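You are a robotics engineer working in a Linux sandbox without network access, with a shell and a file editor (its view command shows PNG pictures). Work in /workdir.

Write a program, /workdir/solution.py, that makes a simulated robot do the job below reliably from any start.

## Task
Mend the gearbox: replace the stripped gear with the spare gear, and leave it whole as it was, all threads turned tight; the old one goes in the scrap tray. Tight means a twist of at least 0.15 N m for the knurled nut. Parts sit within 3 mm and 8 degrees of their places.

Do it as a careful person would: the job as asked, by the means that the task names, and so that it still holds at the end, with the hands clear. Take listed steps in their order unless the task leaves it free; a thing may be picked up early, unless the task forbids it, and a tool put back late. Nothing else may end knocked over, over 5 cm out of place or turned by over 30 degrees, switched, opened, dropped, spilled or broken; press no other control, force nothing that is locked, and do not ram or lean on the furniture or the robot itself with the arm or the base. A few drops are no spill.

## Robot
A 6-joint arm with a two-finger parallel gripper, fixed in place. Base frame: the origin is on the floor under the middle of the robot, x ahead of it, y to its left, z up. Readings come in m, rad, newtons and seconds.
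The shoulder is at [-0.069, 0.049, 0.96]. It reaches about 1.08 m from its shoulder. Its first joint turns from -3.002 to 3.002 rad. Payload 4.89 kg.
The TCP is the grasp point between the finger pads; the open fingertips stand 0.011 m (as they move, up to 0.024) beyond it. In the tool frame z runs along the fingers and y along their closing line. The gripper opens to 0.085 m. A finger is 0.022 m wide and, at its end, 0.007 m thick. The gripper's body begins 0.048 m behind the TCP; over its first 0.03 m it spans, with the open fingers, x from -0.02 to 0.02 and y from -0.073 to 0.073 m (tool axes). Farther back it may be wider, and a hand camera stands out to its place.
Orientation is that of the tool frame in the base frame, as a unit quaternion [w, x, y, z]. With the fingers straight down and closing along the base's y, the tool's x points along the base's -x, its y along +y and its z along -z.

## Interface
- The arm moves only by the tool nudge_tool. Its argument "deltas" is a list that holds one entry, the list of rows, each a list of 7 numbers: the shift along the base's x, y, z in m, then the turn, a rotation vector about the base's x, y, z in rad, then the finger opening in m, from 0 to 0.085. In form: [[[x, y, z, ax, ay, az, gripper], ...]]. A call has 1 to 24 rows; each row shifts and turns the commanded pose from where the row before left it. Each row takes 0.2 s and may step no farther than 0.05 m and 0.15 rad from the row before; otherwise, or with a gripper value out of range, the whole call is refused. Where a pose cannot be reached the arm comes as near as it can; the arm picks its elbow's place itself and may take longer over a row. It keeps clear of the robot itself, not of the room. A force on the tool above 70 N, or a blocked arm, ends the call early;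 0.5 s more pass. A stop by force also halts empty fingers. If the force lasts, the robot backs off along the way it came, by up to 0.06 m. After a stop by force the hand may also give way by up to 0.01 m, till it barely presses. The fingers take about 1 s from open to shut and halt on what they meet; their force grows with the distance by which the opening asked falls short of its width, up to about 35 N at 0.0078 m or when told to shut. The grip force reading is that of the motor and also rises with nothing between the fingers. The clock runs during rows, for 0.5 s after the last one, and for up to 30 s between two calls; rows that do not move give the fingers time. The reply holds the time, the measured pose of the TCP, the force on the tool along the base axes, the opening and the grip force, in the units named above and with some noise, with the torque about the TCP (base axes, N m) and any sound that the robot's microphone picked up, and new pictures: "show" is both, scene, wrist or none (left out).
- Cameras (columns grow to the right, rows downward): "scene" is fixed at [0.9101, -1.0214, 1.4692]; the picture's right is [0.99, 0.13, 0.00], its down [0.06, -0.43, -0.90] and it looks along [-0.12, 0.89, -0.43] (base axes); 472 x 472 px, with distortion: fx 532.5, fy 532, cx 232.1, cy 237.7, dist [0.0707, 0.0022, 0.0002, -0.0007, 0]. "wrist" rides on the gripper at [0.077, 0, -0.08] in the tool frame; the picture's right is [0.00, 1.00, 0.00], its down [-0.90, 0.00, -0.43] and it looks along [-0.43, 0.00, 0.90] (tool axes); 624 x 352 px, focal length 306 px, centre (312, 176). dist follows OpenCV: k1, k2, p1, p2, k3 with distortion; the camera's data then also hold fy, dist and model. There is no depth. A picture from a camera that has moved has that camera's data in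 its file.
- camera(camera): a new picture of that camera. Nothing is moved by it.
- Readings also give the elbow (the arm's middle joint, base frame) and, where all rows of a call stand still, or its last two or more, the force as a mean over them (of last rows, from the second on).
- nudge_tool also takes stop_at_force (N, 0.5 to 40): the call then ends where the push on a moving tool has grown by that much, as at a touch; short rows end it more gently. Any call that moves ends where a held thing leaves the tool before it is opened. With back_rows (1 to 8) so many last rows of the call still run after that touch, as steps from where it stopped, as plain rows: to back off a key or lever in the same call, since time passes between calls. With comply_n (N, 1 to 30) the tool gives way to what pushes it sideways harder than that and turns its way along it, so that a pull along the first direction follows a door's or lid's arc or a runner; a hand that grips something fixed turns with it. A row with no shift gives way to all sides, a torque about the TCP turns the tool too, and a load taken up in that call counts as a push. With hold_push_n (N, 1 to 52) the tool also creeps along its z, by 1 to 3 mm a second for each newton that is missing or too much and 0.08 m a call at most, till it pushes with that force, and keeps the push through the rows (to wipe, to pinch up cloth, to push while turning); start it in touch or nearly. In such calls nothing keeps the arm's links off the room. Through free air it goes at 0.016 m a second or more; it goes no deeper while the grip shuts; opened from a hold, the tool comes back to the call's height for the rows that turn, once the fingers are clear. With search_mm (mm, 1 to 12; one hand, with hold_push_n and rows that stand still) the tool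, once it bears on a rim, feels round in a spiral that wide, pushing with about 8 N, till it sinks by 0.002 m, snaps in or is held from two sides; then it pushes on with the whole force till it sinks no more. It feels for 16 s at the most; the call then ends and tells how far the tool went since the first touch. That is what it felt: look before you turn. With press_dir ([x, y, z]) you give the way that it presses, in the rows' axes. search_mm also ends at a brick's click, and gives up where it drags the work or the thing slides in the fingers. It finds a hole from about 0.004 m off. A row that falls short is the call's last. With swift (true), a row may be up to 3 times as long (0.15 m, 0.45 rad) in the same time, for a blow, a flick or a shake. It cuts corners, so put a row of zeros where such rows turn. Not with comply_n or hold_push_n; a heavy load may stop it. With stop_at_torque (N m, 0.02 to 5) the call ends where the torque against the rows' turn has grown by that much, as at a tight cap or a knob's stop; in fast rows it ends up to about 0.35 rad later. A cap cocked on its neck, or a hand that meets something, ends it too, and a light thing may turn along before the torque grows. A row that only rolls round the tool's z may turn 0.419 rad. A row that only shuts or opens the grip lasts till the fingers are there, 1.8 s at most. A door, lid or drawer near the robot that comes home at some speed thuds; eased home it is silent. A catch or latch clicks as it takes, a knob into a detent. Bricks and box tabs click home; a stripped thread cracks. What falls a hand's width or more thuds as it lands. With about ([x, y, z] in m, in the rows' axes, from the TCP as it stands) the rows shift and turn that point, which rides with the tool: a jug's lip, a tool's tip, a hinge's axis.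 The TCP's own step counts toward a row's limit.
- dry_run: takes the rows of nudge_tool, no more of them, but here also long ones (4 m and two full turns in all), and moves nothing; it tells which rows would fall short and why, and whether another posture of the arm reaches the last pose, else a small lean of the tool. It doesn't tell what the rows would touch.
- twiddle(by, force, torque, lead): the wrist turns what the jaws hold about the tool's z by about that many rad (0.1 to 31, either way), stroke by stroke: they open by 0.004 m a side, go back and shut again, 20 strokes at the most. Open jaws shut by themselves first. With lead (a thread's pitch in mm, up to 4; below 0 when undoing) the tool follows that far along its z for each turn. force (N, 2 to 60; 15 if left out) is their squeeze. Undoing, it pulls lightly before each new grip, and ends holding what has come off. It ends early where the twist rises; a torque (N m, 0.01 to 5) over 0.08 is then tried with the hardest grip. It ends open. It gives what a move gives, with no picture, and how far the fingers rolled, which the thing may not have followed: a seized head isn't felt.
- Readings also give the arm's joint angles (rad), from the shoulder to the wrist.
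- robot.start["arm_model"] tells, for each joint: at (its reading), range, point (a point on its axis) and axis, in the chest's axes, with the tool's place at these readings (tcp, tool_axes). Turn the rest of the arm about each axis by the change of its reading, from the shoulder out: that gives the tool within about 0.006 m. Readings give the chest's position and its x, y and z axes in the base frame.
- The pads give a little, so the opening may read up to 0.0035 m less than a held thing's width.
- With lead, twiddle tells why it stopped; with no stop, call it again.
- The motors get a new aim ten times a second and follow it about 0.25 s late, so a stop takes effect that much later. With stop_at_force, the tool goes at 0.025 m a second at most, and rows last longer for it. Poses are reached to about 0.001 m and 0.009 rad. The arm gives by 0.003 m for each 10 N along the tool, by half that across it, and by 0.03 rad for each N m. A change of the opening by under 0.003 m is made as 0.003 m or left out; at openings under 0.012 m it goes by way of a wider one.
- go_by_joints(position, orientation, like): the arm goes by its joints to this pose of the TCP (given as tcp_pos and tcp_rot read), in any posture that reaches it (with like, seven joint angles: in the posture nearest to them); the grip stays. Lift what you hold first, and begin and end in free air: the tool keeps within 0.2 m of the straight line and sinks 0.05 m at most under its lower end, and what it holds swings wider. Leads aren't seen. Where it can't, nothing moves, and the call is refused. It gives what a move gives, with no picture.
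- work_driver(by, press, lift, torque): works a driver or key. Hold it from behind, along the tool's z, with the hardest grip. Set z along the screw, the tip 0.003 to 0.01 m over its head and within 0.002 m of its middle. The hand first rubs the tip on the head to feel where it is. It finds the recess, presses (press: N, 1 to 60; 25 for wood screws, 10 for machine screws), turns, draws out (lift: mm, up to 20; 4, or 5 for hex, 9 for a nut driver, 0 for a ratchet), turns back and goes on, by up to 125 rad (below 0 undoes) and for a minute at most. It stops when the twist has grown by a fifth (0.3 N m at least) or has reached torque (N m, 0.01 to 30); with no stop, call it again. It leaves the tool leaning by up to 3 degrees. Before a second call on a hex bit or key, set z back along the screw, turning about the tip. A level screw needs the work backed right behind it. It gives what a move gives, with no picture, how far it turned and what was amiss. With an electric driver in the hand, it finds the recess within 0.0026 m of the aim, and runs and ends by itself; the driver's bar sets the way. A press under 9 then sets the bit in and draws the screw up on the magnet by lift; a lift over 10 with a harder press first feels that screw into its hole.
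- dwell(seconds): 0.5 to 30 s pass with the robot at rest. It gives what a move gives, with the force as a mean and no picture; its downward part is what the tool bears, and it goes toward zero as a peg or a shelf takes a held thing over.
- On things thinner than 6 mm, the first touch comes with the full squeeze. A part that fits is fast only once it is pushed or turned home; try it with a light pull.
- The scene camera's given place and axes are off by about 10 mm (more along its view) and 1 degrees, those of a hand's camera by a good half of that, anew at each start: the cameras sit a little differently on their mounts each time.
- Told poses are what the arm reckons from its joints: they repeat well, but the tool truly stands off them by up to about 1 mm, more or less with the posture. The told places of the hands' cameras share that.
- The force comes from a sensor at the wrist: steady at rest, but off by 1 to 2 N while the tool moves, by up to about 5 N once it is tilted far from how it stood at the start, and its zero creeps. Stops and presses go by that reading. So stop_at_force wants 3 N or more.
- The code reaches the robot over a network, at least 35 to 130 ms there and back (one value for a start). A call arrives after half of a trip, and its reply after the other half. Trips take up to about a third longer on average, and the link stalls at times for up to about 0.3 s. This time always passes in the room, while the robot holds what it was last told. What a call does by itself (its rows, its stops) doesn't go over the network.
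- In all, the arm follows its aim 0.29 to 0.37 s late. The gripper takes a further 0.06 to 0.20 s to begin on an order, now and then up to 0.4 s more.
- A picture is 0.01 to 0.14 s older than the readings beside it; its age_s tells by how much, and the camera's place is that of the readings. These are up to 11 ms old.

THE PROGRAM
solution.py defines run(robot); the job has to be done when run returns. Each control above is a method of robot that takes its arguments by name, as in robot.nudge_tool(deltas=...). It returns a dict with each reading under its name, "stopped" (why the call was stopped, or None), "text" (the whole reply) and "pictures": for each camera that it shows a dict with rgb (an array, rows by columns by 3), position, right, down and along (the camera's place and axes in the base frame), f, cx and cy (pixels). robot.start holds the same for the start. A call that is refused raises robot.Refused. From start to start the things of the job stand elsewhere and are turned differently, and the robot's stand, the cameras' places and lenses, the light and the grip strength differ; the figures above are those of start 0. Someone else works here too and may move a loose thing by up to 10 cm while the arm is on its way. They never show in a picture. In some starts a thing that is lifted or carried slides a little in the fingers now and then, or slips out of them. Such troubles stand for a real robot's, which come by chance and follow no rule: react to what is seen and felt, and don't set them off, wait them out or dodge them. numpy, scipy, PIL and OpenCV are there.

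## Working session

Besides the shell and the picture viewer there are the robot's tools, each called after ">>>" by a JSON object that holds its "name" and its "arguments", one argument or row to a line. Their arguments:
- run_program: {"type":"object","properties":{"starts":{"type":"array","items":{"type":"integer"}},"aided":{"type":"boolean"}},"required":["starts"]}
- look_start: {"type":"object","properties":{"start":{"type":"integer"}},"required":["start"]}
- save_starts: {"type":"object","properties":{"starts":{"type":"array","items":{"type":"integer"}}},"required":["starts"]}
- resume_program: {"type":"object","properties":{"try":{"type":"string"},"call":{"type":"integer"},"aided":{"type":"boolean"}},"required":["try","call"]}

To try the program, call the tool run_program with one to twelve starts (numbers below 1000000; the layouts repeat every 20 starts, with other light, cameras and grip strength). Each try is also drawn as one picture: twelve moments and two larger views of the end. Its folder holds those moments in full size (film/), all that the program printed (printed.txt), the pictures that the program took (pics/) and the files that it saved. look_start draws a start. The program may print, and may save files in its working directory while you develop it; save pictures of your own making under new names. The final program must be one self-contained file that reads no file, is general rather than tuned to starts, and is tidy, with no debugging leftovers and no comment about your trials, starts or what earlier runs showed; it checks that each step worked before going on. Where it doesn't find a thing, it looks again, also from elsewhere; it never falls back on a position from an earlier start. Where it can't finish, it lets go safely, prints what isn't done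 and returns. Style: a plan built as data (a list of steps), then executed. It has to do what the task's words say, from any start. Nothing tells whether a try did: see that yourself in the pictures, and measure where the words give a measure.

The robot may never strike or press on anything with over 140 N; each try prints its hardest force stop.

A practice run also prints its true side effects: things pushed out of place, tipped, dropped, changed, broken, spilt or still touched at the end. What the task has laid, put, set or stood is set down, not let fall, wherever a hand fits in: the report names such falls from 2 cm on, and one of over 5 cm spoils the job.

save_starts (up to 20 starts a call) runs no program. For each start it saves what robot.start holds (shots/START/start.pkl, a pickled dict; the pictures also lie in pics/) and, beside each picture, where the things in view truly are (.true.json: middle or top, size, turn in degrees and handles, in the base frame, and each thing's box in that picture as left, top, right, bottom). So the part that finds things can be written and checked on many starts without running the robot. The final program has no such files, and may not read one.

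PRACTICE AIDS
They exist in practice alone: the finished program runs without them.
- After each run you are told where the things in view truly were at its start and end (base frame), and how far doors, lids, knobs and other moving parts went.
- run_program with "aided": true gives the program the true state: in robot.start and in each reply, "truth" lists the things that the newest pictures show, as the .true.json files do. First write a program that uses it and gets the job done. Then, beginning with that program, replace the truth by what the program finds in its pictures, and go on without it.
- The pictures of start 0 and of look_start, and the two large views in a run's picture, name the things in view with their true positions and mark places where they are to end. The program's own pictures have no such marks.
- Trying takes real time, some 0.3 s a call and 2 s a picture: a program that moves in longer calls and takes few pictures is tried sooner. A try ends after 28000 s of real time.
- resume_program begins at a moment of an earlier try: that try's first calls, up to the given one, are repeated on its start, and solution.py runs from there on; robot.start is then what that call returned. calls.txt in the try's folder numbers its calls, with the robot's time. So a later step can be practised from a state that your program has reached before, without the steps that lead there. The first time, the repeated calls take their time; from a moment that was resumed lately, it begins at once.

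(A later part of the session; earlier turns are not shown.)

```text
 t=26.2 p=[0.5678, 0.7046, 0.9037] e=[-0.2, -0.4, -0.3] er=[1, -2, 1] q7=0.077 F=[-0.1, -0.2, 0.0] T=[0.01, -0.02, 0.0] w=0.0851 gf=0.0
    spare gear [0.882, 0.423, 0.771] -68.0 tilt 0 [0.76, 0.782]
    gearbox [0.726, 0.577, 0.789] -26.0 tilt 0 [0.75, 0.828]
    scrap tray [0.568, 0.705, 0.762] -29.0 tilt 0 [0.75, 0.774]

start 39: the program ran to its end; ended at 29 s after 23 calls; force stops 0; side effects: none; picture: runs/008_start39/film.png
truly, at the start (base frame, m): gearbox middle [0.652, 0.52, 0.789], turned 4.0 degrees; black gear middle [0.625, 0.518, 0.798], turned 4.0 degrees; metal gear middle [0.679, 0.521, 0.798], turned 4.0 degrees; spare gear middle [0.802, 0.401, 0.771], turned -57.0 degrees; gearbox bridge middle [0.652, 0.52, 0.815], turned 4.0 degrees; knurled nut middle [0.586, 0.515, 0.826], turned 4.0 degrees; knurled nut middle [0.718, 0.524, 0.826], turned 4.0 degrees; stripped gear middle [0.652, 0.52, 0.799], turned 4.0 degrees; spares block middle [0.802, 0.401, 0.761], turned -57.0 degrees
truly, at the end (base frame, m): gearbox middle [0.652, 0.52, 0.789], turned 4.0 degrees; black gear middle [0.625, 0.518, 0.798], turned 4.0 degrees; metal gear middle [0.679, 0.521, 0.798], turned 4.0 degrees; spare gear middle [0.802, 0.401, 0.771], turned -57.0 degrees; gearbox bridge middle [0.652, 0.52, 0.815], turned 4.0 degrees; knurled nut middle [0.586, 0.515, 0.826], turned 4.0 degrees; knurled nut middle [0.718, 0.524, 0.826], turned 4.0 degrees; stripped gear middle [0.652, 0.52, 0.799], turned 4.0 degrees; scrap top [0.497, 0.767, 0.754], turned -40.0 degrees; scrap tray middle [0.497, 0.767, 0.762], turned -40.0 degrees; red wire offcut middle [0.555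, 0.869, 0.751]; yellow wire offcut middle [0.583, 0.849, 0.751]; solder reel middle [0.665, 0.771, 0.761], turned -45.0 degrees; pin header offcut middle [0.663, 0.718, 0.751], turned -65.0 degrees; board brush middle [0.432, 0.978, 0.755], turned -37.0 degrees; soldering iron cord middle [0.629, 0.94, 0.757]
truly, parts that move: brass wool slides from 0 (shut) to 12 (open) mm: -0 at the start, -0 to -0 on the way, -0 at the end; rover switch turns from -10 (shut) to 10 (open) degrees: -10 at the start, -10 to -10 on the way, -10 at the end
foot_top_z': [0.76, 0.782]}, {'name': 'gearbox bridge', 'centre': [0.652, 0.52, 0.815], 'size': [0.152, 0.026, 0.008], 'yaw': 4.0, 'tilt': 0, 'foot_top_z': [0.811, 0.819]}, {'name': 'knurled nut', 'centre': [0.586, 0.515, 0.826], 'size': [0.024, 0.024, 0.015], 'yaw': 4.0, 'tilt': 0, 'foot_top_z': [0.819, 0.834]}, {'name': 'knurled nut', 'centre': [0.718, 0.524, 0.826], 'size': [0.024, 0.024, 0.015], 'yaw': 4.0, 'tilt': 0, 'foot_top_z': [0.819, 0.834]}, {'name': 'stripped gear', 'centre': [0.652, 0.52, 0.799], 'size': [0.039, 0.039, 0.022], 'yaw': 4.0, 'tilt': 0, 'foot_top_z': [0.788, 0.81]}, {'name': 'scrap', 'top': [0.497, 0.767, 0.754], 'size': [0.094, 0.094], 'yaw': -40.0}, {'name': 'spares block', 'centre': [0.802, 0.401, 0.761], 'size': [0.06, 0.06, 0.022], 'yaw': -57.0, 'tilt': 0, 'foot_top_z': [0.75, 0.772]}], 'pictures': {}}
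 t=4.1 p=[0.6517, 0.5202, 1.0602] e=[-0.3, 0.2, 0.2] er=[-3, 3, 1] q7=-0.169 F=[0.3, -0.1, 0.2] T=[0.01, 0.04, 0.02] w=0.0852 gf=0.0
 t=6.6 p=[0.652, 0.5201, 0.9299] e=[0.0, 0.1, -0.1] er=[-1, 1, -2] q7=-1.087 F=[-0.1, -0.1, 0.9] T=[0.02, -0.02, 0.02] w=0.0852 gf=0.1
 t=8.1 p=[0.6523, 0.5201, 0.8699] e=[0.3, 0.1, -0.1] er=[-2, 4, -3] q7=-1.087 F=[-0.1, -0.1, 0.4] T=[0.02, -0.01, 0.01] w=0.0852 gf=0.1
 t=11.5 p=[0.6522, 0.5201, 0.8798] e=[0.2, 0.1, -0.2] er=[0, 2, 2] q7=0.478 F=[0.2, -0.5, 0.0] T=[0.06, 0.02, -0.01] w=0.0852 gf=0.1
 t=14.8 p=[0.652, 0.5201, 0.8798] e=[0.0, 0.1, -0.2] er=[0, -1, 2] q7=-1.161 F=[-1.0, -0.1, 0.0] T=[0.01, -0.13, -0.02] w=0.0852 gf=0.0
 t=18.2 p=[0.6522, 0.5201, 0.8796] e=[0.2, 0.1, -0.4] er=[6, 2, 0] q7=-2.663 F=[-0.1, -0.5, 0.4] T=[0.06, -0.01, 0.01] w=0.0852 gf=0.2
 t=21.5 p=[0.6519, 0.5198, 0.9503] e=[-0.1, -0.2, 0.3] er=[2, -7, -3] q7=-1.087 F=[0.0, -0.3, -0.3] T=[0.05, 0.0, -0.01] w=0.0852 gf=0.1
 t=24.3 p=[0.7845, 0.3906, 0.9416] e=[0.1, -0.9, 0.6] er=[1, 4, -3] q7=-0.168 F=[-0.9, -0.1, 0.2] T=[0.01, -0.13, 0.0] w=0.0852 gf=0.1
    spare gear [0.802, 0.401, 0.771] -57.0 tilt 0 [0.76, 0.782]
    gearbox [0.652, 0.52, 0.789] 4.0 tilt 0 [0.75, 0.828]
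 t=26.4 p=[0.6524, 0.5193, 0.9505] e=[0.4, -0.7, 0.5] er=[0, -4, -1] q7=-0.169 F=[0.4, -0.7, 0.2] T=[0.13, 0.07, 0.0] w=0.0852 gf=0.0
 t=29.0 p=[0.4972, 0.7667, 0.9039] e=[0.2, -0.3, -0.1] er=[0, -4, -1] q7=0.182 F=[0.0, -0.2, 0.2] T=[0.04, 0.0, 0.0] w=0.0852 gf=0.1
    spare gear [0.802, 0.401, 0.771] -57.0 tilt 0 [0.76, 0.782]
    gearbox [0.652, 0.52, 0.789] 4.0 tilt 0 [0.75, 0.828]
    scrap tray [0.497, 0.767, 0.762] -40.0 tilt 0 [0.75, 0.774]
```

```bash
cd /workdir; ls -ld --time-style=full-iso runs/008*| cut -c40-; head -3 runs/008_start35/printed.txt | cut -c1-600
```

```text
6 14:11:50.791973687 +0000 runs/008_start22
6 14:11:57.927973988 +0000 runs/008_start23
6 14:11:28.119972731 +0000 runs/008_start24
6 14:11:53.943973820 +0000 runs/008_start25
6 14:12:32.807975459 +0000 runs/008_start26
6 14:11:29.551972791 +0000 runs/008_start27
6 14:12:30.467975360 +0000 runs/008_start28
6 14:11:56.407973924 +0000 runs/008_start29
6 14:11:27.235972693 +0000 runs/008_start31
6 14:12:25.819975164 +0000 runs/008_start33
6 14:12:25.731975161 +0000 runs/008_start35
6 14:11:27.855972720 +0000 runs/008_start39
 t=2.5 p=[0.5593, 0.4318, 1.0999] e=[0.5, -0.4, -0.1] er=[4, -1, 3] q7=-0.216 F=[-0.3, 0.2, 0.3] T=[-0.04, -0.05, -0.01] w=0.0851 gf=0.0
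{'stopped': None, 'text': 'would fall short: row 1 (row 1: joint 3 at its end (1 is at the shoulder); short by 0.156 m and 0.0 rad; no clear posture reaches the last pose from here)', 'would fall short': 'row 1 (row 1: joint 3 at its end (1 is at the shoulder); short by 0.156 m and 0.0 rad; no clear posture reaches the last pose from here)', 'truth': [{'name': 'gearbox', 'centre': [0.726, 0.577, 0.789], 'size': [0.17, 0.096, 0.078], 'yaw': -26.0, 'tilt': 0, 'foot_top_z': [0.75, 0.828]}, {'name': 'black gear', 'centre': [0.702, 0.589, 0.798], 'size': [0.033, 0.033, 0.021], 'yaw': -26.0, 'tilt':
 t=4.5 p=[0.6955, 0.5506, 1.0592] e=[-0.3, -0.2, -0.8] er=[2, 1, 1] q7=-0.162 F=[-0.1, 0.1, 0.4] T=[-0.02, -0.01, 0.01] w=0.0851 gf=0.0
```

```bash
cd /workdir; cat > topview.py <<'EOF'
import pickle,cv2,numpy as np,glob
def proj(p,P):
    d=P-p['position']; z=d@p['along']
    return np.stack([p['cx']+p['f']*(d@p['right'])/z,p['cy']+p['f']*(d@p['down'])/z],-1)
ims=[]
for d in sorted(glob.glob('runs/008_*')):
    L=pickle.load(open(d+'/log.pkl','rb')); p=L[1]['pic']
    c=[o for o in L[1]['truth'] if o['name']=='gearbox'][0]['centre']
    e=np.array([1,1,0])/2**.5; t=np.array([1,-1,0])/2**.5
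    X,Y=np.meshgrid(np.arange(-0.36,0.42,0.00125),np.arange(0.22,-0.2,-0.00125))
    P=np.array([c[0],c[1],0.75])+X[...,None]*t+Y[...,None]*e
    uv=proj(p,P).astype(np.float32)
    im=cv2.remap(p['rgb'][:,:,::-1],uv[...,0],uv[...,1],cv2.INTER_LINEAR)
    rad=np.hypot(P[...,0]-0.06,P[...,1]); im[abs(rad-0.91)<0.0008]=(0,255,0)
    cv2.putText(im,d[-2:],(5,20),0,0.7,(0,255,255),2); ims.append(im)
cv2.imwrite('tmp/s.png',np.vstack([np.hstack(ims[k:k+3]) for k in range(0,12,3)]))
EOF
python3 topview.py
```

```text
(no output)
```

View /workdir/tmp/s.png

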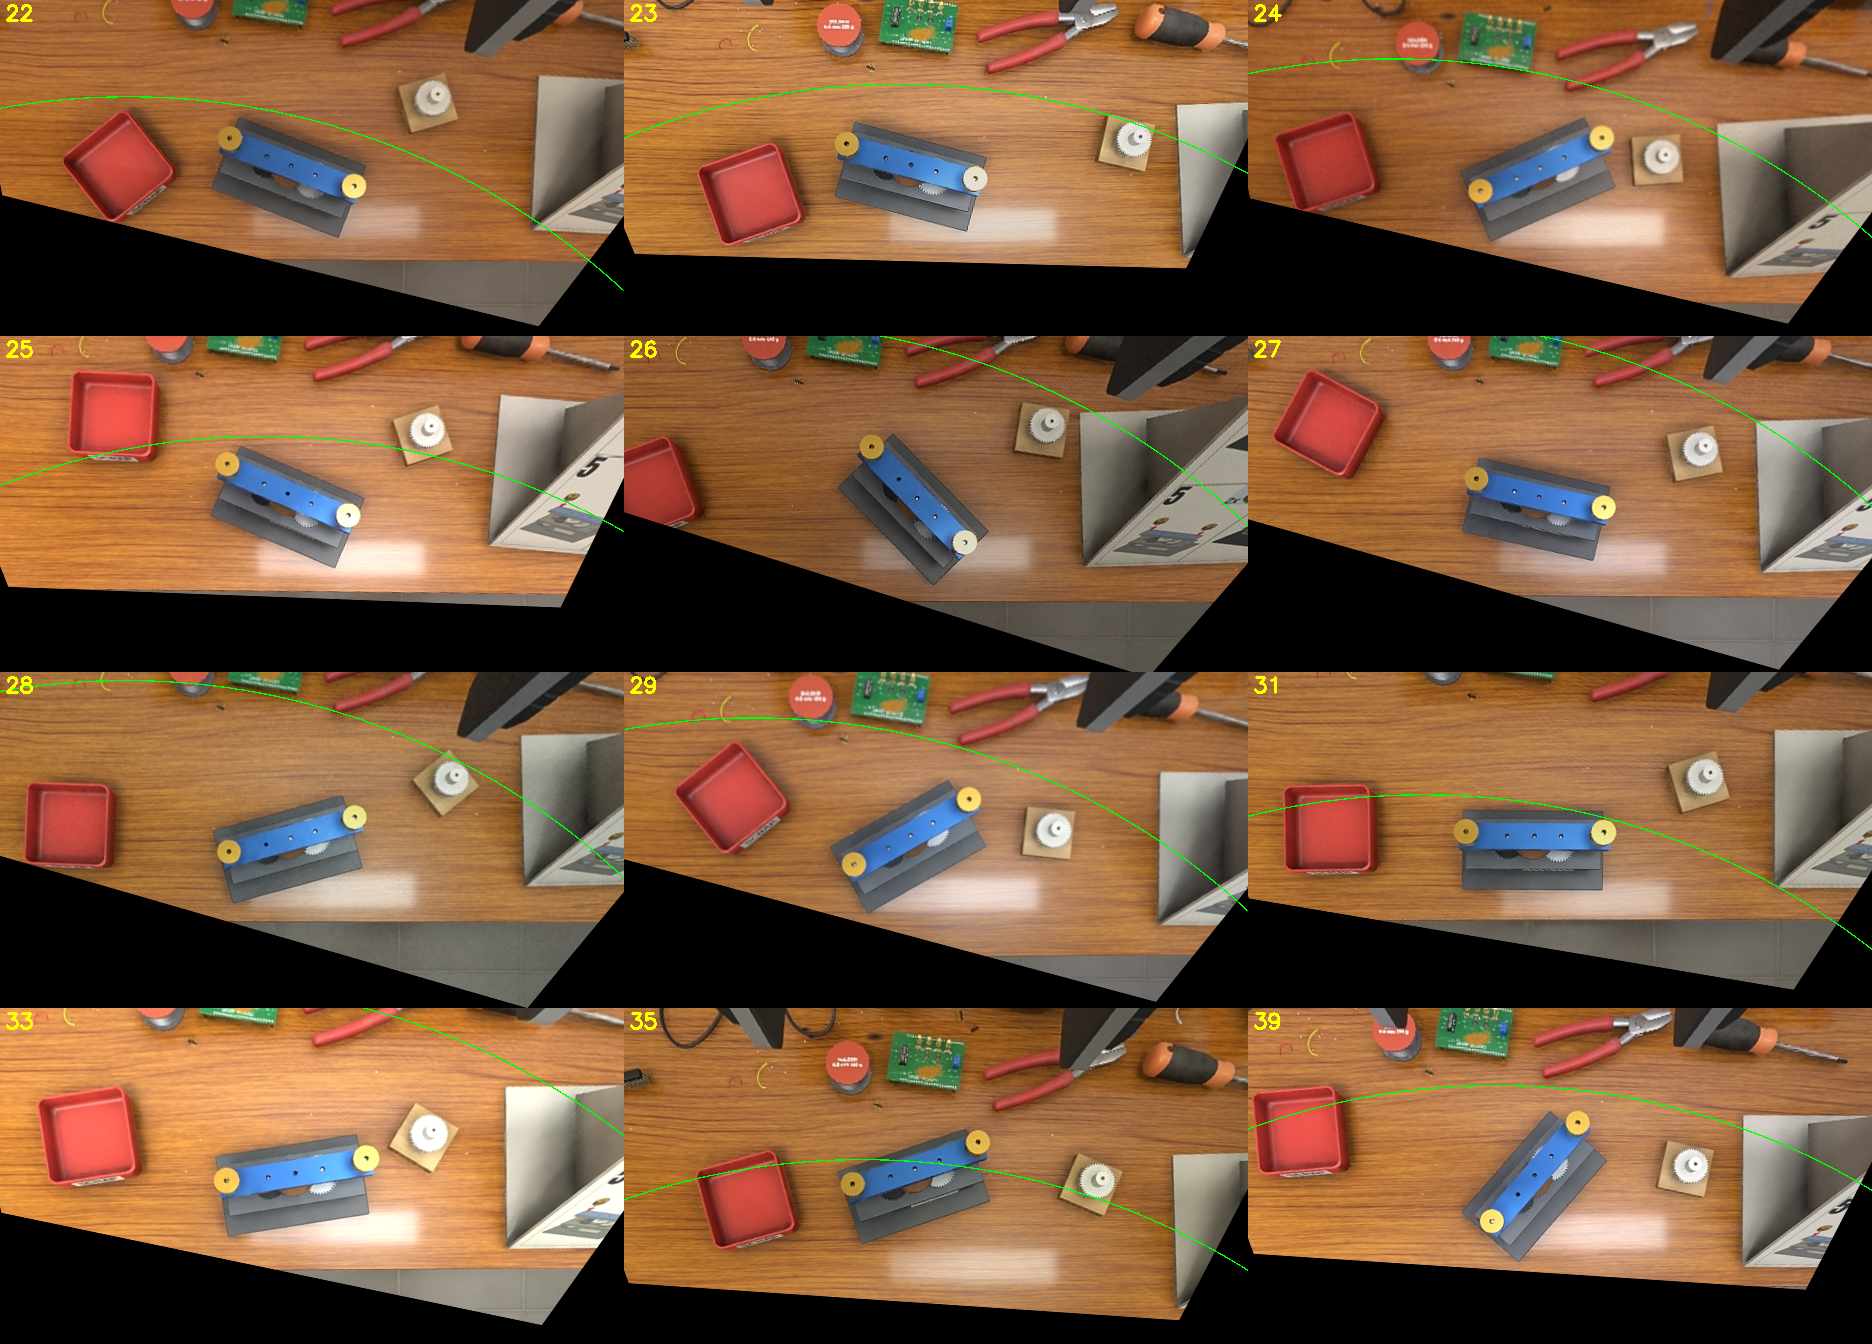

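```bash
mkdir -p /workdir/src; cd /workdir; cat > src/a_vision.py <<'EOF'
"""Mend the gearbox: swap its stripped gear for the spare and screw it together again."""
import math
from dataclasses import dataclass

import cv2
import numpy as np
from scipy.optimize import least_squares
from scipy.spatial.transform import Rotation

UP = np.array([0.0, 0.0, 1.0])

# Sizes of the parts in m. A part's frame has its origin in the middle of its underside.
BENCH_HEIGHT = 0.75      # nominal; the true height is measured
STUD_X, AXLE_X = 0.066, 0.027
GEAR_SEAT, BRIDGE_SEAT, NUT_SEAT, STUD_TOP = 0.038, 0.061, 0.069, 0.078
NUT_R, NUT_H, NUT_BORE = 0.012, 0.015, 0.0022
BRIDGE_L, BRIDGE_W, BRIDGE_H = 0.152, 0.026, 0.008
AXLE_HOLE, STUD_HOLE = 0.0021, 0.003

# Weights of red, green and blue that bring out one kind of edge.
BLUE = np.array([-1.0, 0.0, 1.0])
WOOD = np.array([1.4, 0.0, -0.7])
LIGHT = np.array([0.4, 0.4, 0.2])


def turn(yaw, pitch=0.0):
    """Rotation matrix: pitch about y, then yaw about z."""
    return Rotation.from_euler('yz', [pitch, yaw]).as_matrix()


def heading(angle):
    return np.array([math.cos(angle), math.sin(angle), 0.0])


def wrap(angle, period=2 * math.pi):
    return (angle + period / 2) % period - period / 2


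@dataclass
class Pose:
    p: np.ndarray
    R: np.ndarray

    def __call__(self, points):
        return np.asarray(points) @ self.R.T + self.p

    def __matmul__(self, other):
        return Pose(self(other.p), self.R @ other.R)

    def inverse(self):
        return Pose(-self.R.T @ self.p, self.R.T)

    def moved(self, shift):
        return Pose(self.p + shift, self.R)

    def changed(self, six):
        """This pose shifted along and turned about its own axes."""
        return self @ Pose(np.asarray(six[:3]), Rotation.from_rotvec(six[3:6]).as_matrix())

    @property
    def yaw(self):
        return math.atan2(self.R[1, 0], self.R[0, 0])

    @property
    def tilt(self):
        return math.acos(min(1.0, self.R[2, 2]))


def level(p, yaw=0.0):
    return Pose(np.array(p, float), turn(yaw))


class View:
    """A picture with its camera. mount is the camera's offset from its told place."""

    def __init__(self, picture, mount, hidden=None):
        self.rgb = np.asarray(picture['rgb'], np.float32)
        axes = np.column_stack([picture['right'], picture['down'], picture['along']])
        self.told = Pose(np.array(picture['position'], float), Rotation.from_matrix(axes).as_matrix())
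        self.focus = np.array([picture['f'], picture.get('fy', picture['f'])])
        self.centre = np.array([picture['cx'], picture['cy']]) - 0.5
        self.dist = picture.get('dist')
        self.hidden = np.zeros(self.rgb.shape[:2], np.uint8)
        self.set_mount(mount)

    def set_mount(self, mount):
        self.camera = self.told.changed(mount)

    def project(self, points):
        local = (np.asarray(points) - self.camera.p) @ self.camera.R
        xy = local[..., :2] / np.maximum(local[..., 2:], 1e-4)
        if self.dist is not None:
            r2 = np.minimum((xy ** 2).sum(-1, keepdims=True), 9.0)
            xy = xy * (1 + self.dist[0] * r2 + self.dist[1] * r2 ** 2)
        return xy * self.focus + self.centre

    def colours(self, pixels):
        """Colours at a 2-d array of pixel places, and where they are really seen."""
        u, v = (np.clip(pixels[..., i], -9, 9999).astype(np.float32) for i in (0, 1))
        rgb = cv2.remap(self.rgb, u, v, cv2.INTER_CUBIC, borderMode=cv2.BORDER_REPLICATE)
        hidden = cv2.remap(self.hidden, u, v, cv2.INTER_NEAREST, borderValue=1)
        return rgb, hidden == 0


class Plan:
    """A view redrawn to scale on a level plane; columns run along x, rows along y."""

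    def __init__(self, view, middle, half, cell):
        self.cell = cell
        steps = np.arange(-round(half / cell), round(half / cell) + 1) * cell
        x, y = np.meshgrid(steps, steps)
        self.points = np.asarray(middle) + np.stack([x, y, 0 * x], -1)
        self.rgb, self.seen = view.colours(view.project(self.points))

    def place(self, column, row):
        return self.points[0, 0] + np.array([column, row, 0.0]) * self.cell


# ------------------------------------------------------------------ fitting outlines

@dataclass
class Edge:
    """Points on an outline, the way out across it, and the colour that rises that way."""
    points: np.ndarray
    outward: np.ndarray
    colour: np.ndarray = None
    weight: float = 1.0


def circle(x, z, radius, colour=None, count=24, weight=1.0):
    angles = np.arange(count) * 2 * math.pi / count
    outward = np.column_stack([np.cos(angles), np.sin(angles), 0 * angles])
    return Edge(np.array([x, 0.0, z]) + radius * outward, outward, colour, weight)


def trace(view, edge, pose, span):
    """Looks for an edge within span pixels of where the pose puts it."""
    pixels = view.project(pose(edge.points))
    along = view.project(pose(edge.points + 1e-4 * np.cross(UP, edge.outward))) - pixels
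    out = view.project(pose(edge.points + 1e-4 * edge.outward)) - pixels
    normal = along[:, ::-1] * [1, -1] / np.maximum(np.linalg.norm(along, axis=1, keepdims=True), 1e-9)
    normal *= np.sign((normal * out).sum(1, keepdims=True))
    steps = np.arange(-span - 0.75, span + 0.76, 0.25)
    rgb, seen = view.colours(pixels[:, None] + steps[None, :, None] * normal[:, None])
    change = (rgb[:, 4:] - rgb[:, :-4])
    rise = np.linalg.norm(change, axis=2) / 1.7 if edge.colour is None else change @ edge.colour
    steps = steps[2:-2]
    peak = (rise[:, 1:-1] >= rise[:, :-2]) & (rise[:, 1:-1] >= rise[:, 2:])
    merit = np.where(peak, rise[:, 1:-1], 0) * np.exp(-0.5 * (steps[1:-1] / span) ** 2)
    best, rows = merit.argmax(1) + 1, np.arange(len(pixels))
    before, top, after = (rise[rows, best + i] for i in (-1, 0, 1))
    offset = steps[best] + 0.125 * (after - before) / np.maximum(2 * top - before - after, 1e-6)
    good = seen.all(1) & (merit.max(1) > 0) & (top > 4)
    weight = edge.weight * np.clip(top / 15, 0, 1) * good
    return pixels + np.where(good, offset, 0)[:, None] * normal, normal, weight, seen.all(1)


def fit(views, outline, pose_of, loose, spans=(4, 2.5, 1.5), mount_of=None):
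    """Finds the numbers x with which outline(view, pose_of(x)) lies on the pictures' edges.

    loose tells how far each number is expected to lie from zero. Gives x and, for each
    edge, the share of its points in sight that agree with the picture.
    """
    loose = np.array(loose, float)

    def misses(x):
        pose, parts = pose_of(x), []
        for view, points, pixels, normal, _, _ in found:
            if mount_of:
                view.set_mount(mount_of(x))
            parts.append(((view.project(pose(points)) - pixels) * normal).sum(1))
        return np.concatenate(parts)

    x = np.zeros(len(loose))
    for span in spans:
        found, names = [], []
        for view in views:
            pose = pose_of(x)
            edges = outline(view, pose)
            traced = [trace(view, edge, pose, span) for edge in edges]
            found.append((view, np.vstack([edge.points for edge in edges]),
                          *(np.concatenate(column) for column in zip(*traced))))
            names += [i for i, edge in enumerate(edges) for _ in edge.points]
        weight = np.concatenate([entry[4] for entry in found])
        x = least_squares(lambda x: np.concatenate([misses(x) * weight, 0.5 * x / loose]), x,
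                          x_scale=loose, loss='cauchy', f_scale=span / 4, max_nfev=12).x
    agrees = (np.abs(misses(x)) < 0.9) & (weight > 0)
    in_sight = np.concatenate([entry[5] for entry in found])
    names = np.array(names)
    return x, np.array([agrees[names == i].sum() / max(in_sight[names == i].sum(), 8)
                        for i in range(names.max() + 1)])
EOF
cat > t1.py <<'EOF'
import pickle,glob,sys
exec(open('src/a_vision.py').read())
np.set_printoptions(precision=2,suppress=True,linewidth=200)
def top_outline(view,pose):
    return [circle(x,NUT_SEAT,AXLE_HOLE,BLUE,16) for x in (-AXLE_X,0,AXLE_X)]+[circle(x,NUT_SEAT+NUT_H,NUT_BORE,LIGHT,16) for x in (-STUD_X,STUD_X)]+[circle(x,NUT_SEAT+NUT_H,NUT_R,None,40,0.7) for x in (-STUD_X,STUD_X)]
def holes_near(view,mid,yaw,reach=0.012):
    pl=Plan(view,mid,0.045,0.0004)
    b=np.maximum(pl.rgb@BLUE,0).astype(np.float32)
    inner=cv2.GaussianBlur(b,(0,0),2.5); outer=cv2.morphologyEx(inner,cv2.MORPH_CLOSE,cv2.getStructuringElement(cv2.MORPH_ELLIPSE,(21,21)))
    h=(outer-inner)/(outer+20)
    best=(-1,)
    for a in yaw+np.radians(np.arange(-6,6.1,1)):
        d=heading(a)[:2]*AXLE_X/pl.cell
        s=sum(cv2.warpAffine(h,np.array([[1,0,k*d[0]],[0,1,k*d[1]]]),h.shape[::-1]) for k in (-1,0,1))
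        s[np.linalg.norm(pl.points-mid,axis=2)>reach]=0
        r,c=np.unravel_index(s.argmax(),s.shape)
        if s[r,c]>best[0]: best=(s[r,c],pl.place(c,r),a)
    return best
out={}
for d in sorted(glob.glob('runs/008_*')):
    L=pickle.load(open(d+'/log.pkl','rb'))
    o=[o for o in L[1]['truth'] if o['name']=='gearbox'][0]; c=np.array(o['centre']); c[2]=0.75; yaw=math.radians(o['yaw'])
    V=[View(l['pic'],np.zeros(6)) for l in L[2:8]]
    feats=np.array([[x,0,NUT_SEAT] for x in (-AXLE_X,0,AXLE_X)]+[[x,0,NUT_SEAT+NUT_H] for x in (-STUD_X,STUD_X)])
    obs=[]
    for v in V:
        s,p,a=holes_near(v,c+UP*NUT_SEAT,yaw)
        g=level(p-UP*NUT_SEAT,a)
        x,q=fit([v],lambda v,p:top_outline(v,p)[:3],lambda x:g.changed([x[0],x[1],x[2],0,0,x[3]]),[.003,.003,.005,.03],spans=(2.5,1.5))
        g=g.changed([x[0],x[1],x[2],0,0,x[3]])
        obs.append(v.project(g(feats[:3])))
    g0=level(c,yaw)
    def res(x):
        g=g0.changed([*x[:3],0,0,x[3]]); r=[]
        for v,ob in zip(V,obs):
            v.set_mount(x[4:]); r.append((v.project(g(feats[:3]))-ob).ravel())
        return np.concatenate(r+[x[4:]/np.array([.006]*3+[.01]*3)*0.2])
    S=least_squares(res,np.zeros(10),x_scale=0.01); x=S.x; res(x)
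    g1=g0.changed([*x[:3],0,0,x[3]]); m1=x[4:]
    y,q=fit(V,top_outline,lambda y:g1.changed([*y[:3],0,0,y[3]]),[.003]*3+[.02]+[.003]*3+[.01]*3,mount_of=lambda y:m1+y[4:],spans=(3,2,1.5))
    g2=g1.changed([*y[:3],0,0,y[3]]); m2=m1+y[4:]
    per=[]
    for v in V:
        v.set_mount(m2); z,_=fit([v],top_outline,lambda y:g2.changed([*y[:3],0,0,y[3]]),[.003]*3+[.02],spans=(2,1.5)); per.append(z*1000)
    print(d[-2:],'rms',S.fun[:-6].std().round(2),'pos',(g1.p-c)*1000,(g2.p-c)*1000,'yaw',round(math.degrees(g2.yaw-yaw),2),'mount',m2*1000,'q',q,'spread',np.abs(per).max(0))
    out[d]=(g2.p,g2.yaw,m2)
pickle.dump(out,open('tmp/cal008.pkl','wb'))
EOF
time python3 t1.py
```

```text
22 rms 0.08 pos [-0.13 -0.08 -1.13] [-0.16 -0.1  -1.12] yaw 0.24 mount [-1.88  0.97 -1.2  -3.87  4.19 -4.26] q [1.   1.   1.   0.75 0.68 0.93 0.96] spread [0.05 0.09 0.19 1.56]
23 rms 0.16 pos [ 0.45 -0.06 -0.78] [ 0.42 -0.07 -1.16] yaw -0.6 mount [  1.78   0.15  -1.72  -5.48 -14.9    5.37] q [0.98 0.98 1.   0.7  0.69 0.93 0.96] spread [0.07 0.18 0.07 0.73]
24 rms 0.16 pos [ 0.48  0.09 -0.27] [0.41 0.02 0.16] yaw 0.56 mount [ -2.07   4.08  -3.34  -3.49  12.8  -10.75] q [0.92 0.95 0.96 0.78 0.89 0.91 0.98] spread [0.17 0.37 0.44 3.76]
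25 rms 0.22 pos [-0.33  1.17 -1.13] [-0.3   1.16 -1.71] yaw -0.37 mount [ -1.33  -7.28  -8.66  -9.14   3.66 -10.84] q [0.97 1.   1.   0.72 0.82 0.99 0.96] spread [0.17 0.15 0.44 0.67]
26 rms 0.13 pos [-1.17  0.99 -0.04] [-1.16  1.02 -0.29] yaw -1.29 mount [ 2.89 -0.24 -2.69  6.65 -7.28  7.73] q [1.   1.   1.   0.62 0.7  0.98 0.95] spread [0.13 0.12 0.14 3.02]
27 rms 0.1 pos [-0.27 -0.21  0.66] [-0.28 -0.23  0.43] yaw -0.64 mount [ -4.14  -2.34 -11.98  -3.29   4.6    0.03] q [1.   1.   1.   0.73 0.72 0.94 0.99] spread [0.19 0.23 0.38 1.06]
28 rms 0.22 pos [-1.02  0.33 -0.67] [-1.    0.24 -0.33] yaw 1.33 mount [ -1.71   1.47  -9.24  -5.13   5.12 -14.76] q [0.99 1.   1.   0.76 0.79 0.89 0.96] spread [0.18 0.19 0.21 1.58]
29 rms 0.11 pos [ 0.19 -0.38  0.67] [ 0.21 -0.32  0.42] yaw 0.46 mount [-3.52  4.1  -4.72  6.69 -7.57 -1.13] q [0.99 0.99 1.   0.75 0.81 0.93 0.97] spread [0.13 0.18 0.26 0.43]
31 rms 0.16 pos [-0.6  -0.53  1.02] [-0.59 -0.55  0.76] yaw -0.24 mount [-4.5   0.36  7.7  -2.38  1.04 -1.97] q [0.99 0.97 1.   0.68 0.57 0.91 0.97] spread [0.09 0.3  0.13 2.94]
33 rms 0.17 pos [-0.51 -1.55 -1.37] [-0.48 -1.61 -1.29] yaw -0.32 mount [ 2.74 -3.67 15.67  1.91 -0.66  5.44] q [0.98 0.98 0.99 0.67 0.67 0.93 0.99] spread [0.13 0.2  0.26 1.74]
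35 rms 0.11 pos [ 0.46 -0.1  -1.33] [ 0.47 -0.11 -1.53] yaw -0.62 mount [-0.54  1.59 -2.98 -6.67  3.12  1.88] q [1.   1.   1.   0.71 0.66 0.94 0.96] spread [0.06 0.15 0.18 1.43]
39 rms 0.1 pos [-1.27 -0.43  0.01] [-1.29 -0.44 -0.2 ] yaw -0.26 mount [-0.75  5.24 -7.61  4.05 -6.9   2.05] q [1.   0.99 1.   0.7  0.73 0.95 0.97] spread [0.11 0.08 0.11 1.44]
real	0m3.753s
user	0m5.361s
sys	0m0.172s
```

```bash
cd /workdir; cat > t2.py <<'EOF'
src=open('t1.py').read().split("out={}")[0]; exec(src)
L3=pickle.load(open('runs/003_start0/log.pkl','rb')); L5=pickle.load(open('runs/005_start0/log.pkl','rb')); L6=pickle.load(open('runs/006_start0/log.pkl','rb')); L4=pickle.load(open('runs/004_start0/log.pkl','rb'))
c=np.array([0.732,0.442,0.75]); yaw=math.radians(-66)
V=[View(l['pic'],np.zeros(6)) for l in L3[1:6]+L4[:2]]
feats=np.array([[x,0,NUT_SEAT] for x in (-AXLE_X,0,AXLE_X)])
obs=[]
for v in V:
    s,p,a=holes_near(v,c+UP*NUT_SEAT,yaw); g=level(p-UP*NUT_SEAT,a); obs.append(v.project(g(feats)))
g0=level(c,yaw)
def res(x):
    g=g0.changed([*x[:3],0,0,x[3]]); r=[]
    for v,ob in zip(V,obs):
        v.set_mount(x[4:]); r.append((v.project(g(feats))-ob).ravel())
    return np.concatenate(r+[x[4:]/np.array([.006]*3+[.01]*3)*0.2])
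x=least_squares(res,np.zeros(10),x_scale=0.01,loss='cauchy').x; res(x)
g1=g0.changed([*x[:3],0,0,x[3]]); m1=x[4:]
y,q=fit(V,top_outline,lambda y:g1.changed([*y[:3],0,0,y[3]]),[.003]*3+[.02]+[.003]*3+[.01]*3,mount_of=lambda y:m1+y[4:],spans=(3,2,1.5))
G=g1.changed([*y[:3],0,0,y[3]]); M=m1+y[4:]; print(G.p*1000,math.degrees(G.yaw),M*1000,q)
pickle.dump((G.p,G.yaw,M),open('tmp/cal0.pkl','wb'))
EOF
python3 t2.py; cat > t3.py <<'EOF'
import pickle
exec(open('src/a_vision.py').read())
p,yaw,M=pickle.load(open('tmp/cal0.pkl','rb')); G=level(p,yaw)
L3=pickle.load(open('runs/003_start0/log.pkl','rb'));L6=pickle.load(open('runs/006_start0/log.pkl','rb'))
def ortho(v,g,xr,zr,y=0,cell=0.0001):
    X,Z=np.meshgrid(np.arange(*xr,cell),np.arange(zr[1],zr[0],-cell))
    im=v.colours(v.project(g(np.stack([X,0*X+y,Z],-1))))[0][:,:,::-1]
    im=(np.clip(im/255,0,1)**0.7*255).astype(np.uint8).copy()
    for z in np.arange(np.ceil(zr[0]*200)/200,zr[1],0.005):
        r=int((zr[1]-z)/cell); cv2.line(im,(0,r),(12,r),(0,255,0)); cv2.putText(im,f'{z*1000:.0f}',(14,r+4),0,0.4,(0,255,0))
        for x in np.arange(np.ceil(xr[0]*200)/200,xr[1],0.005): cv2.circle(im,(int((x-xr[0])/cell),r),1,(0,255,0),-1)
    for x in np.arange(np.ceil(xr[0]*100)/100,xr[1],0.01): cv2.putText(im,f'{x*1000:.0f}',(int((x-xr[0])/cell)-8,12),0,0.4,(0,255,0))
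    return im
a=ortho(View(L6[13]['pic'],M),G,(-0.085,0.085),(0.025,0.085))
def top(v,g,z,half,cell=0.0001):
    X,Y=np.meshgrid(np.arange(-half,half,cell),np.arange(half,-half,-cell))
    im=np.clip(v.colours(v.project(g(np.stack([X,Y,0*X+z],-1))))[0][:,:,::-1],0,255).astype(np.uint8).copy()
    for x in np.arange(-0.025,0.026,0.005):
        for y in np.arange(-0.025,0.026,0.005): cv2.circle(im,(int((x+half)/cell),int((half-y)/cell)),1,(0,255,0),-1)
    return im
S=level([0.918,0.318,p[2]+0.01],0.6)
b=[top(View(L3[7]['pic'],M),S,0.022,0.028),top(View(L3[7]['pic'],M),S,0.012,0.028),top(View(L6[11]['pic'],M),G,0.065,0.028)]
b=np.hstack(b); W=max(a.shape[1],b.shape[1])
cv2.imwrite('tmp/s.png',np.vstack([np.pad(i,((0,0),(0,W-i.shape[1]),(0,0))) for i in (a,b)]))
EOF
python3 t3.py
```

```text
[731.5  441.5  749.52] -65.542872041648 [ -0.22  -3.4    0.94 -11.11 -11.37   2.26] [0.91 0.93 0.87 0.71 0.86 0.9  0.89]
```

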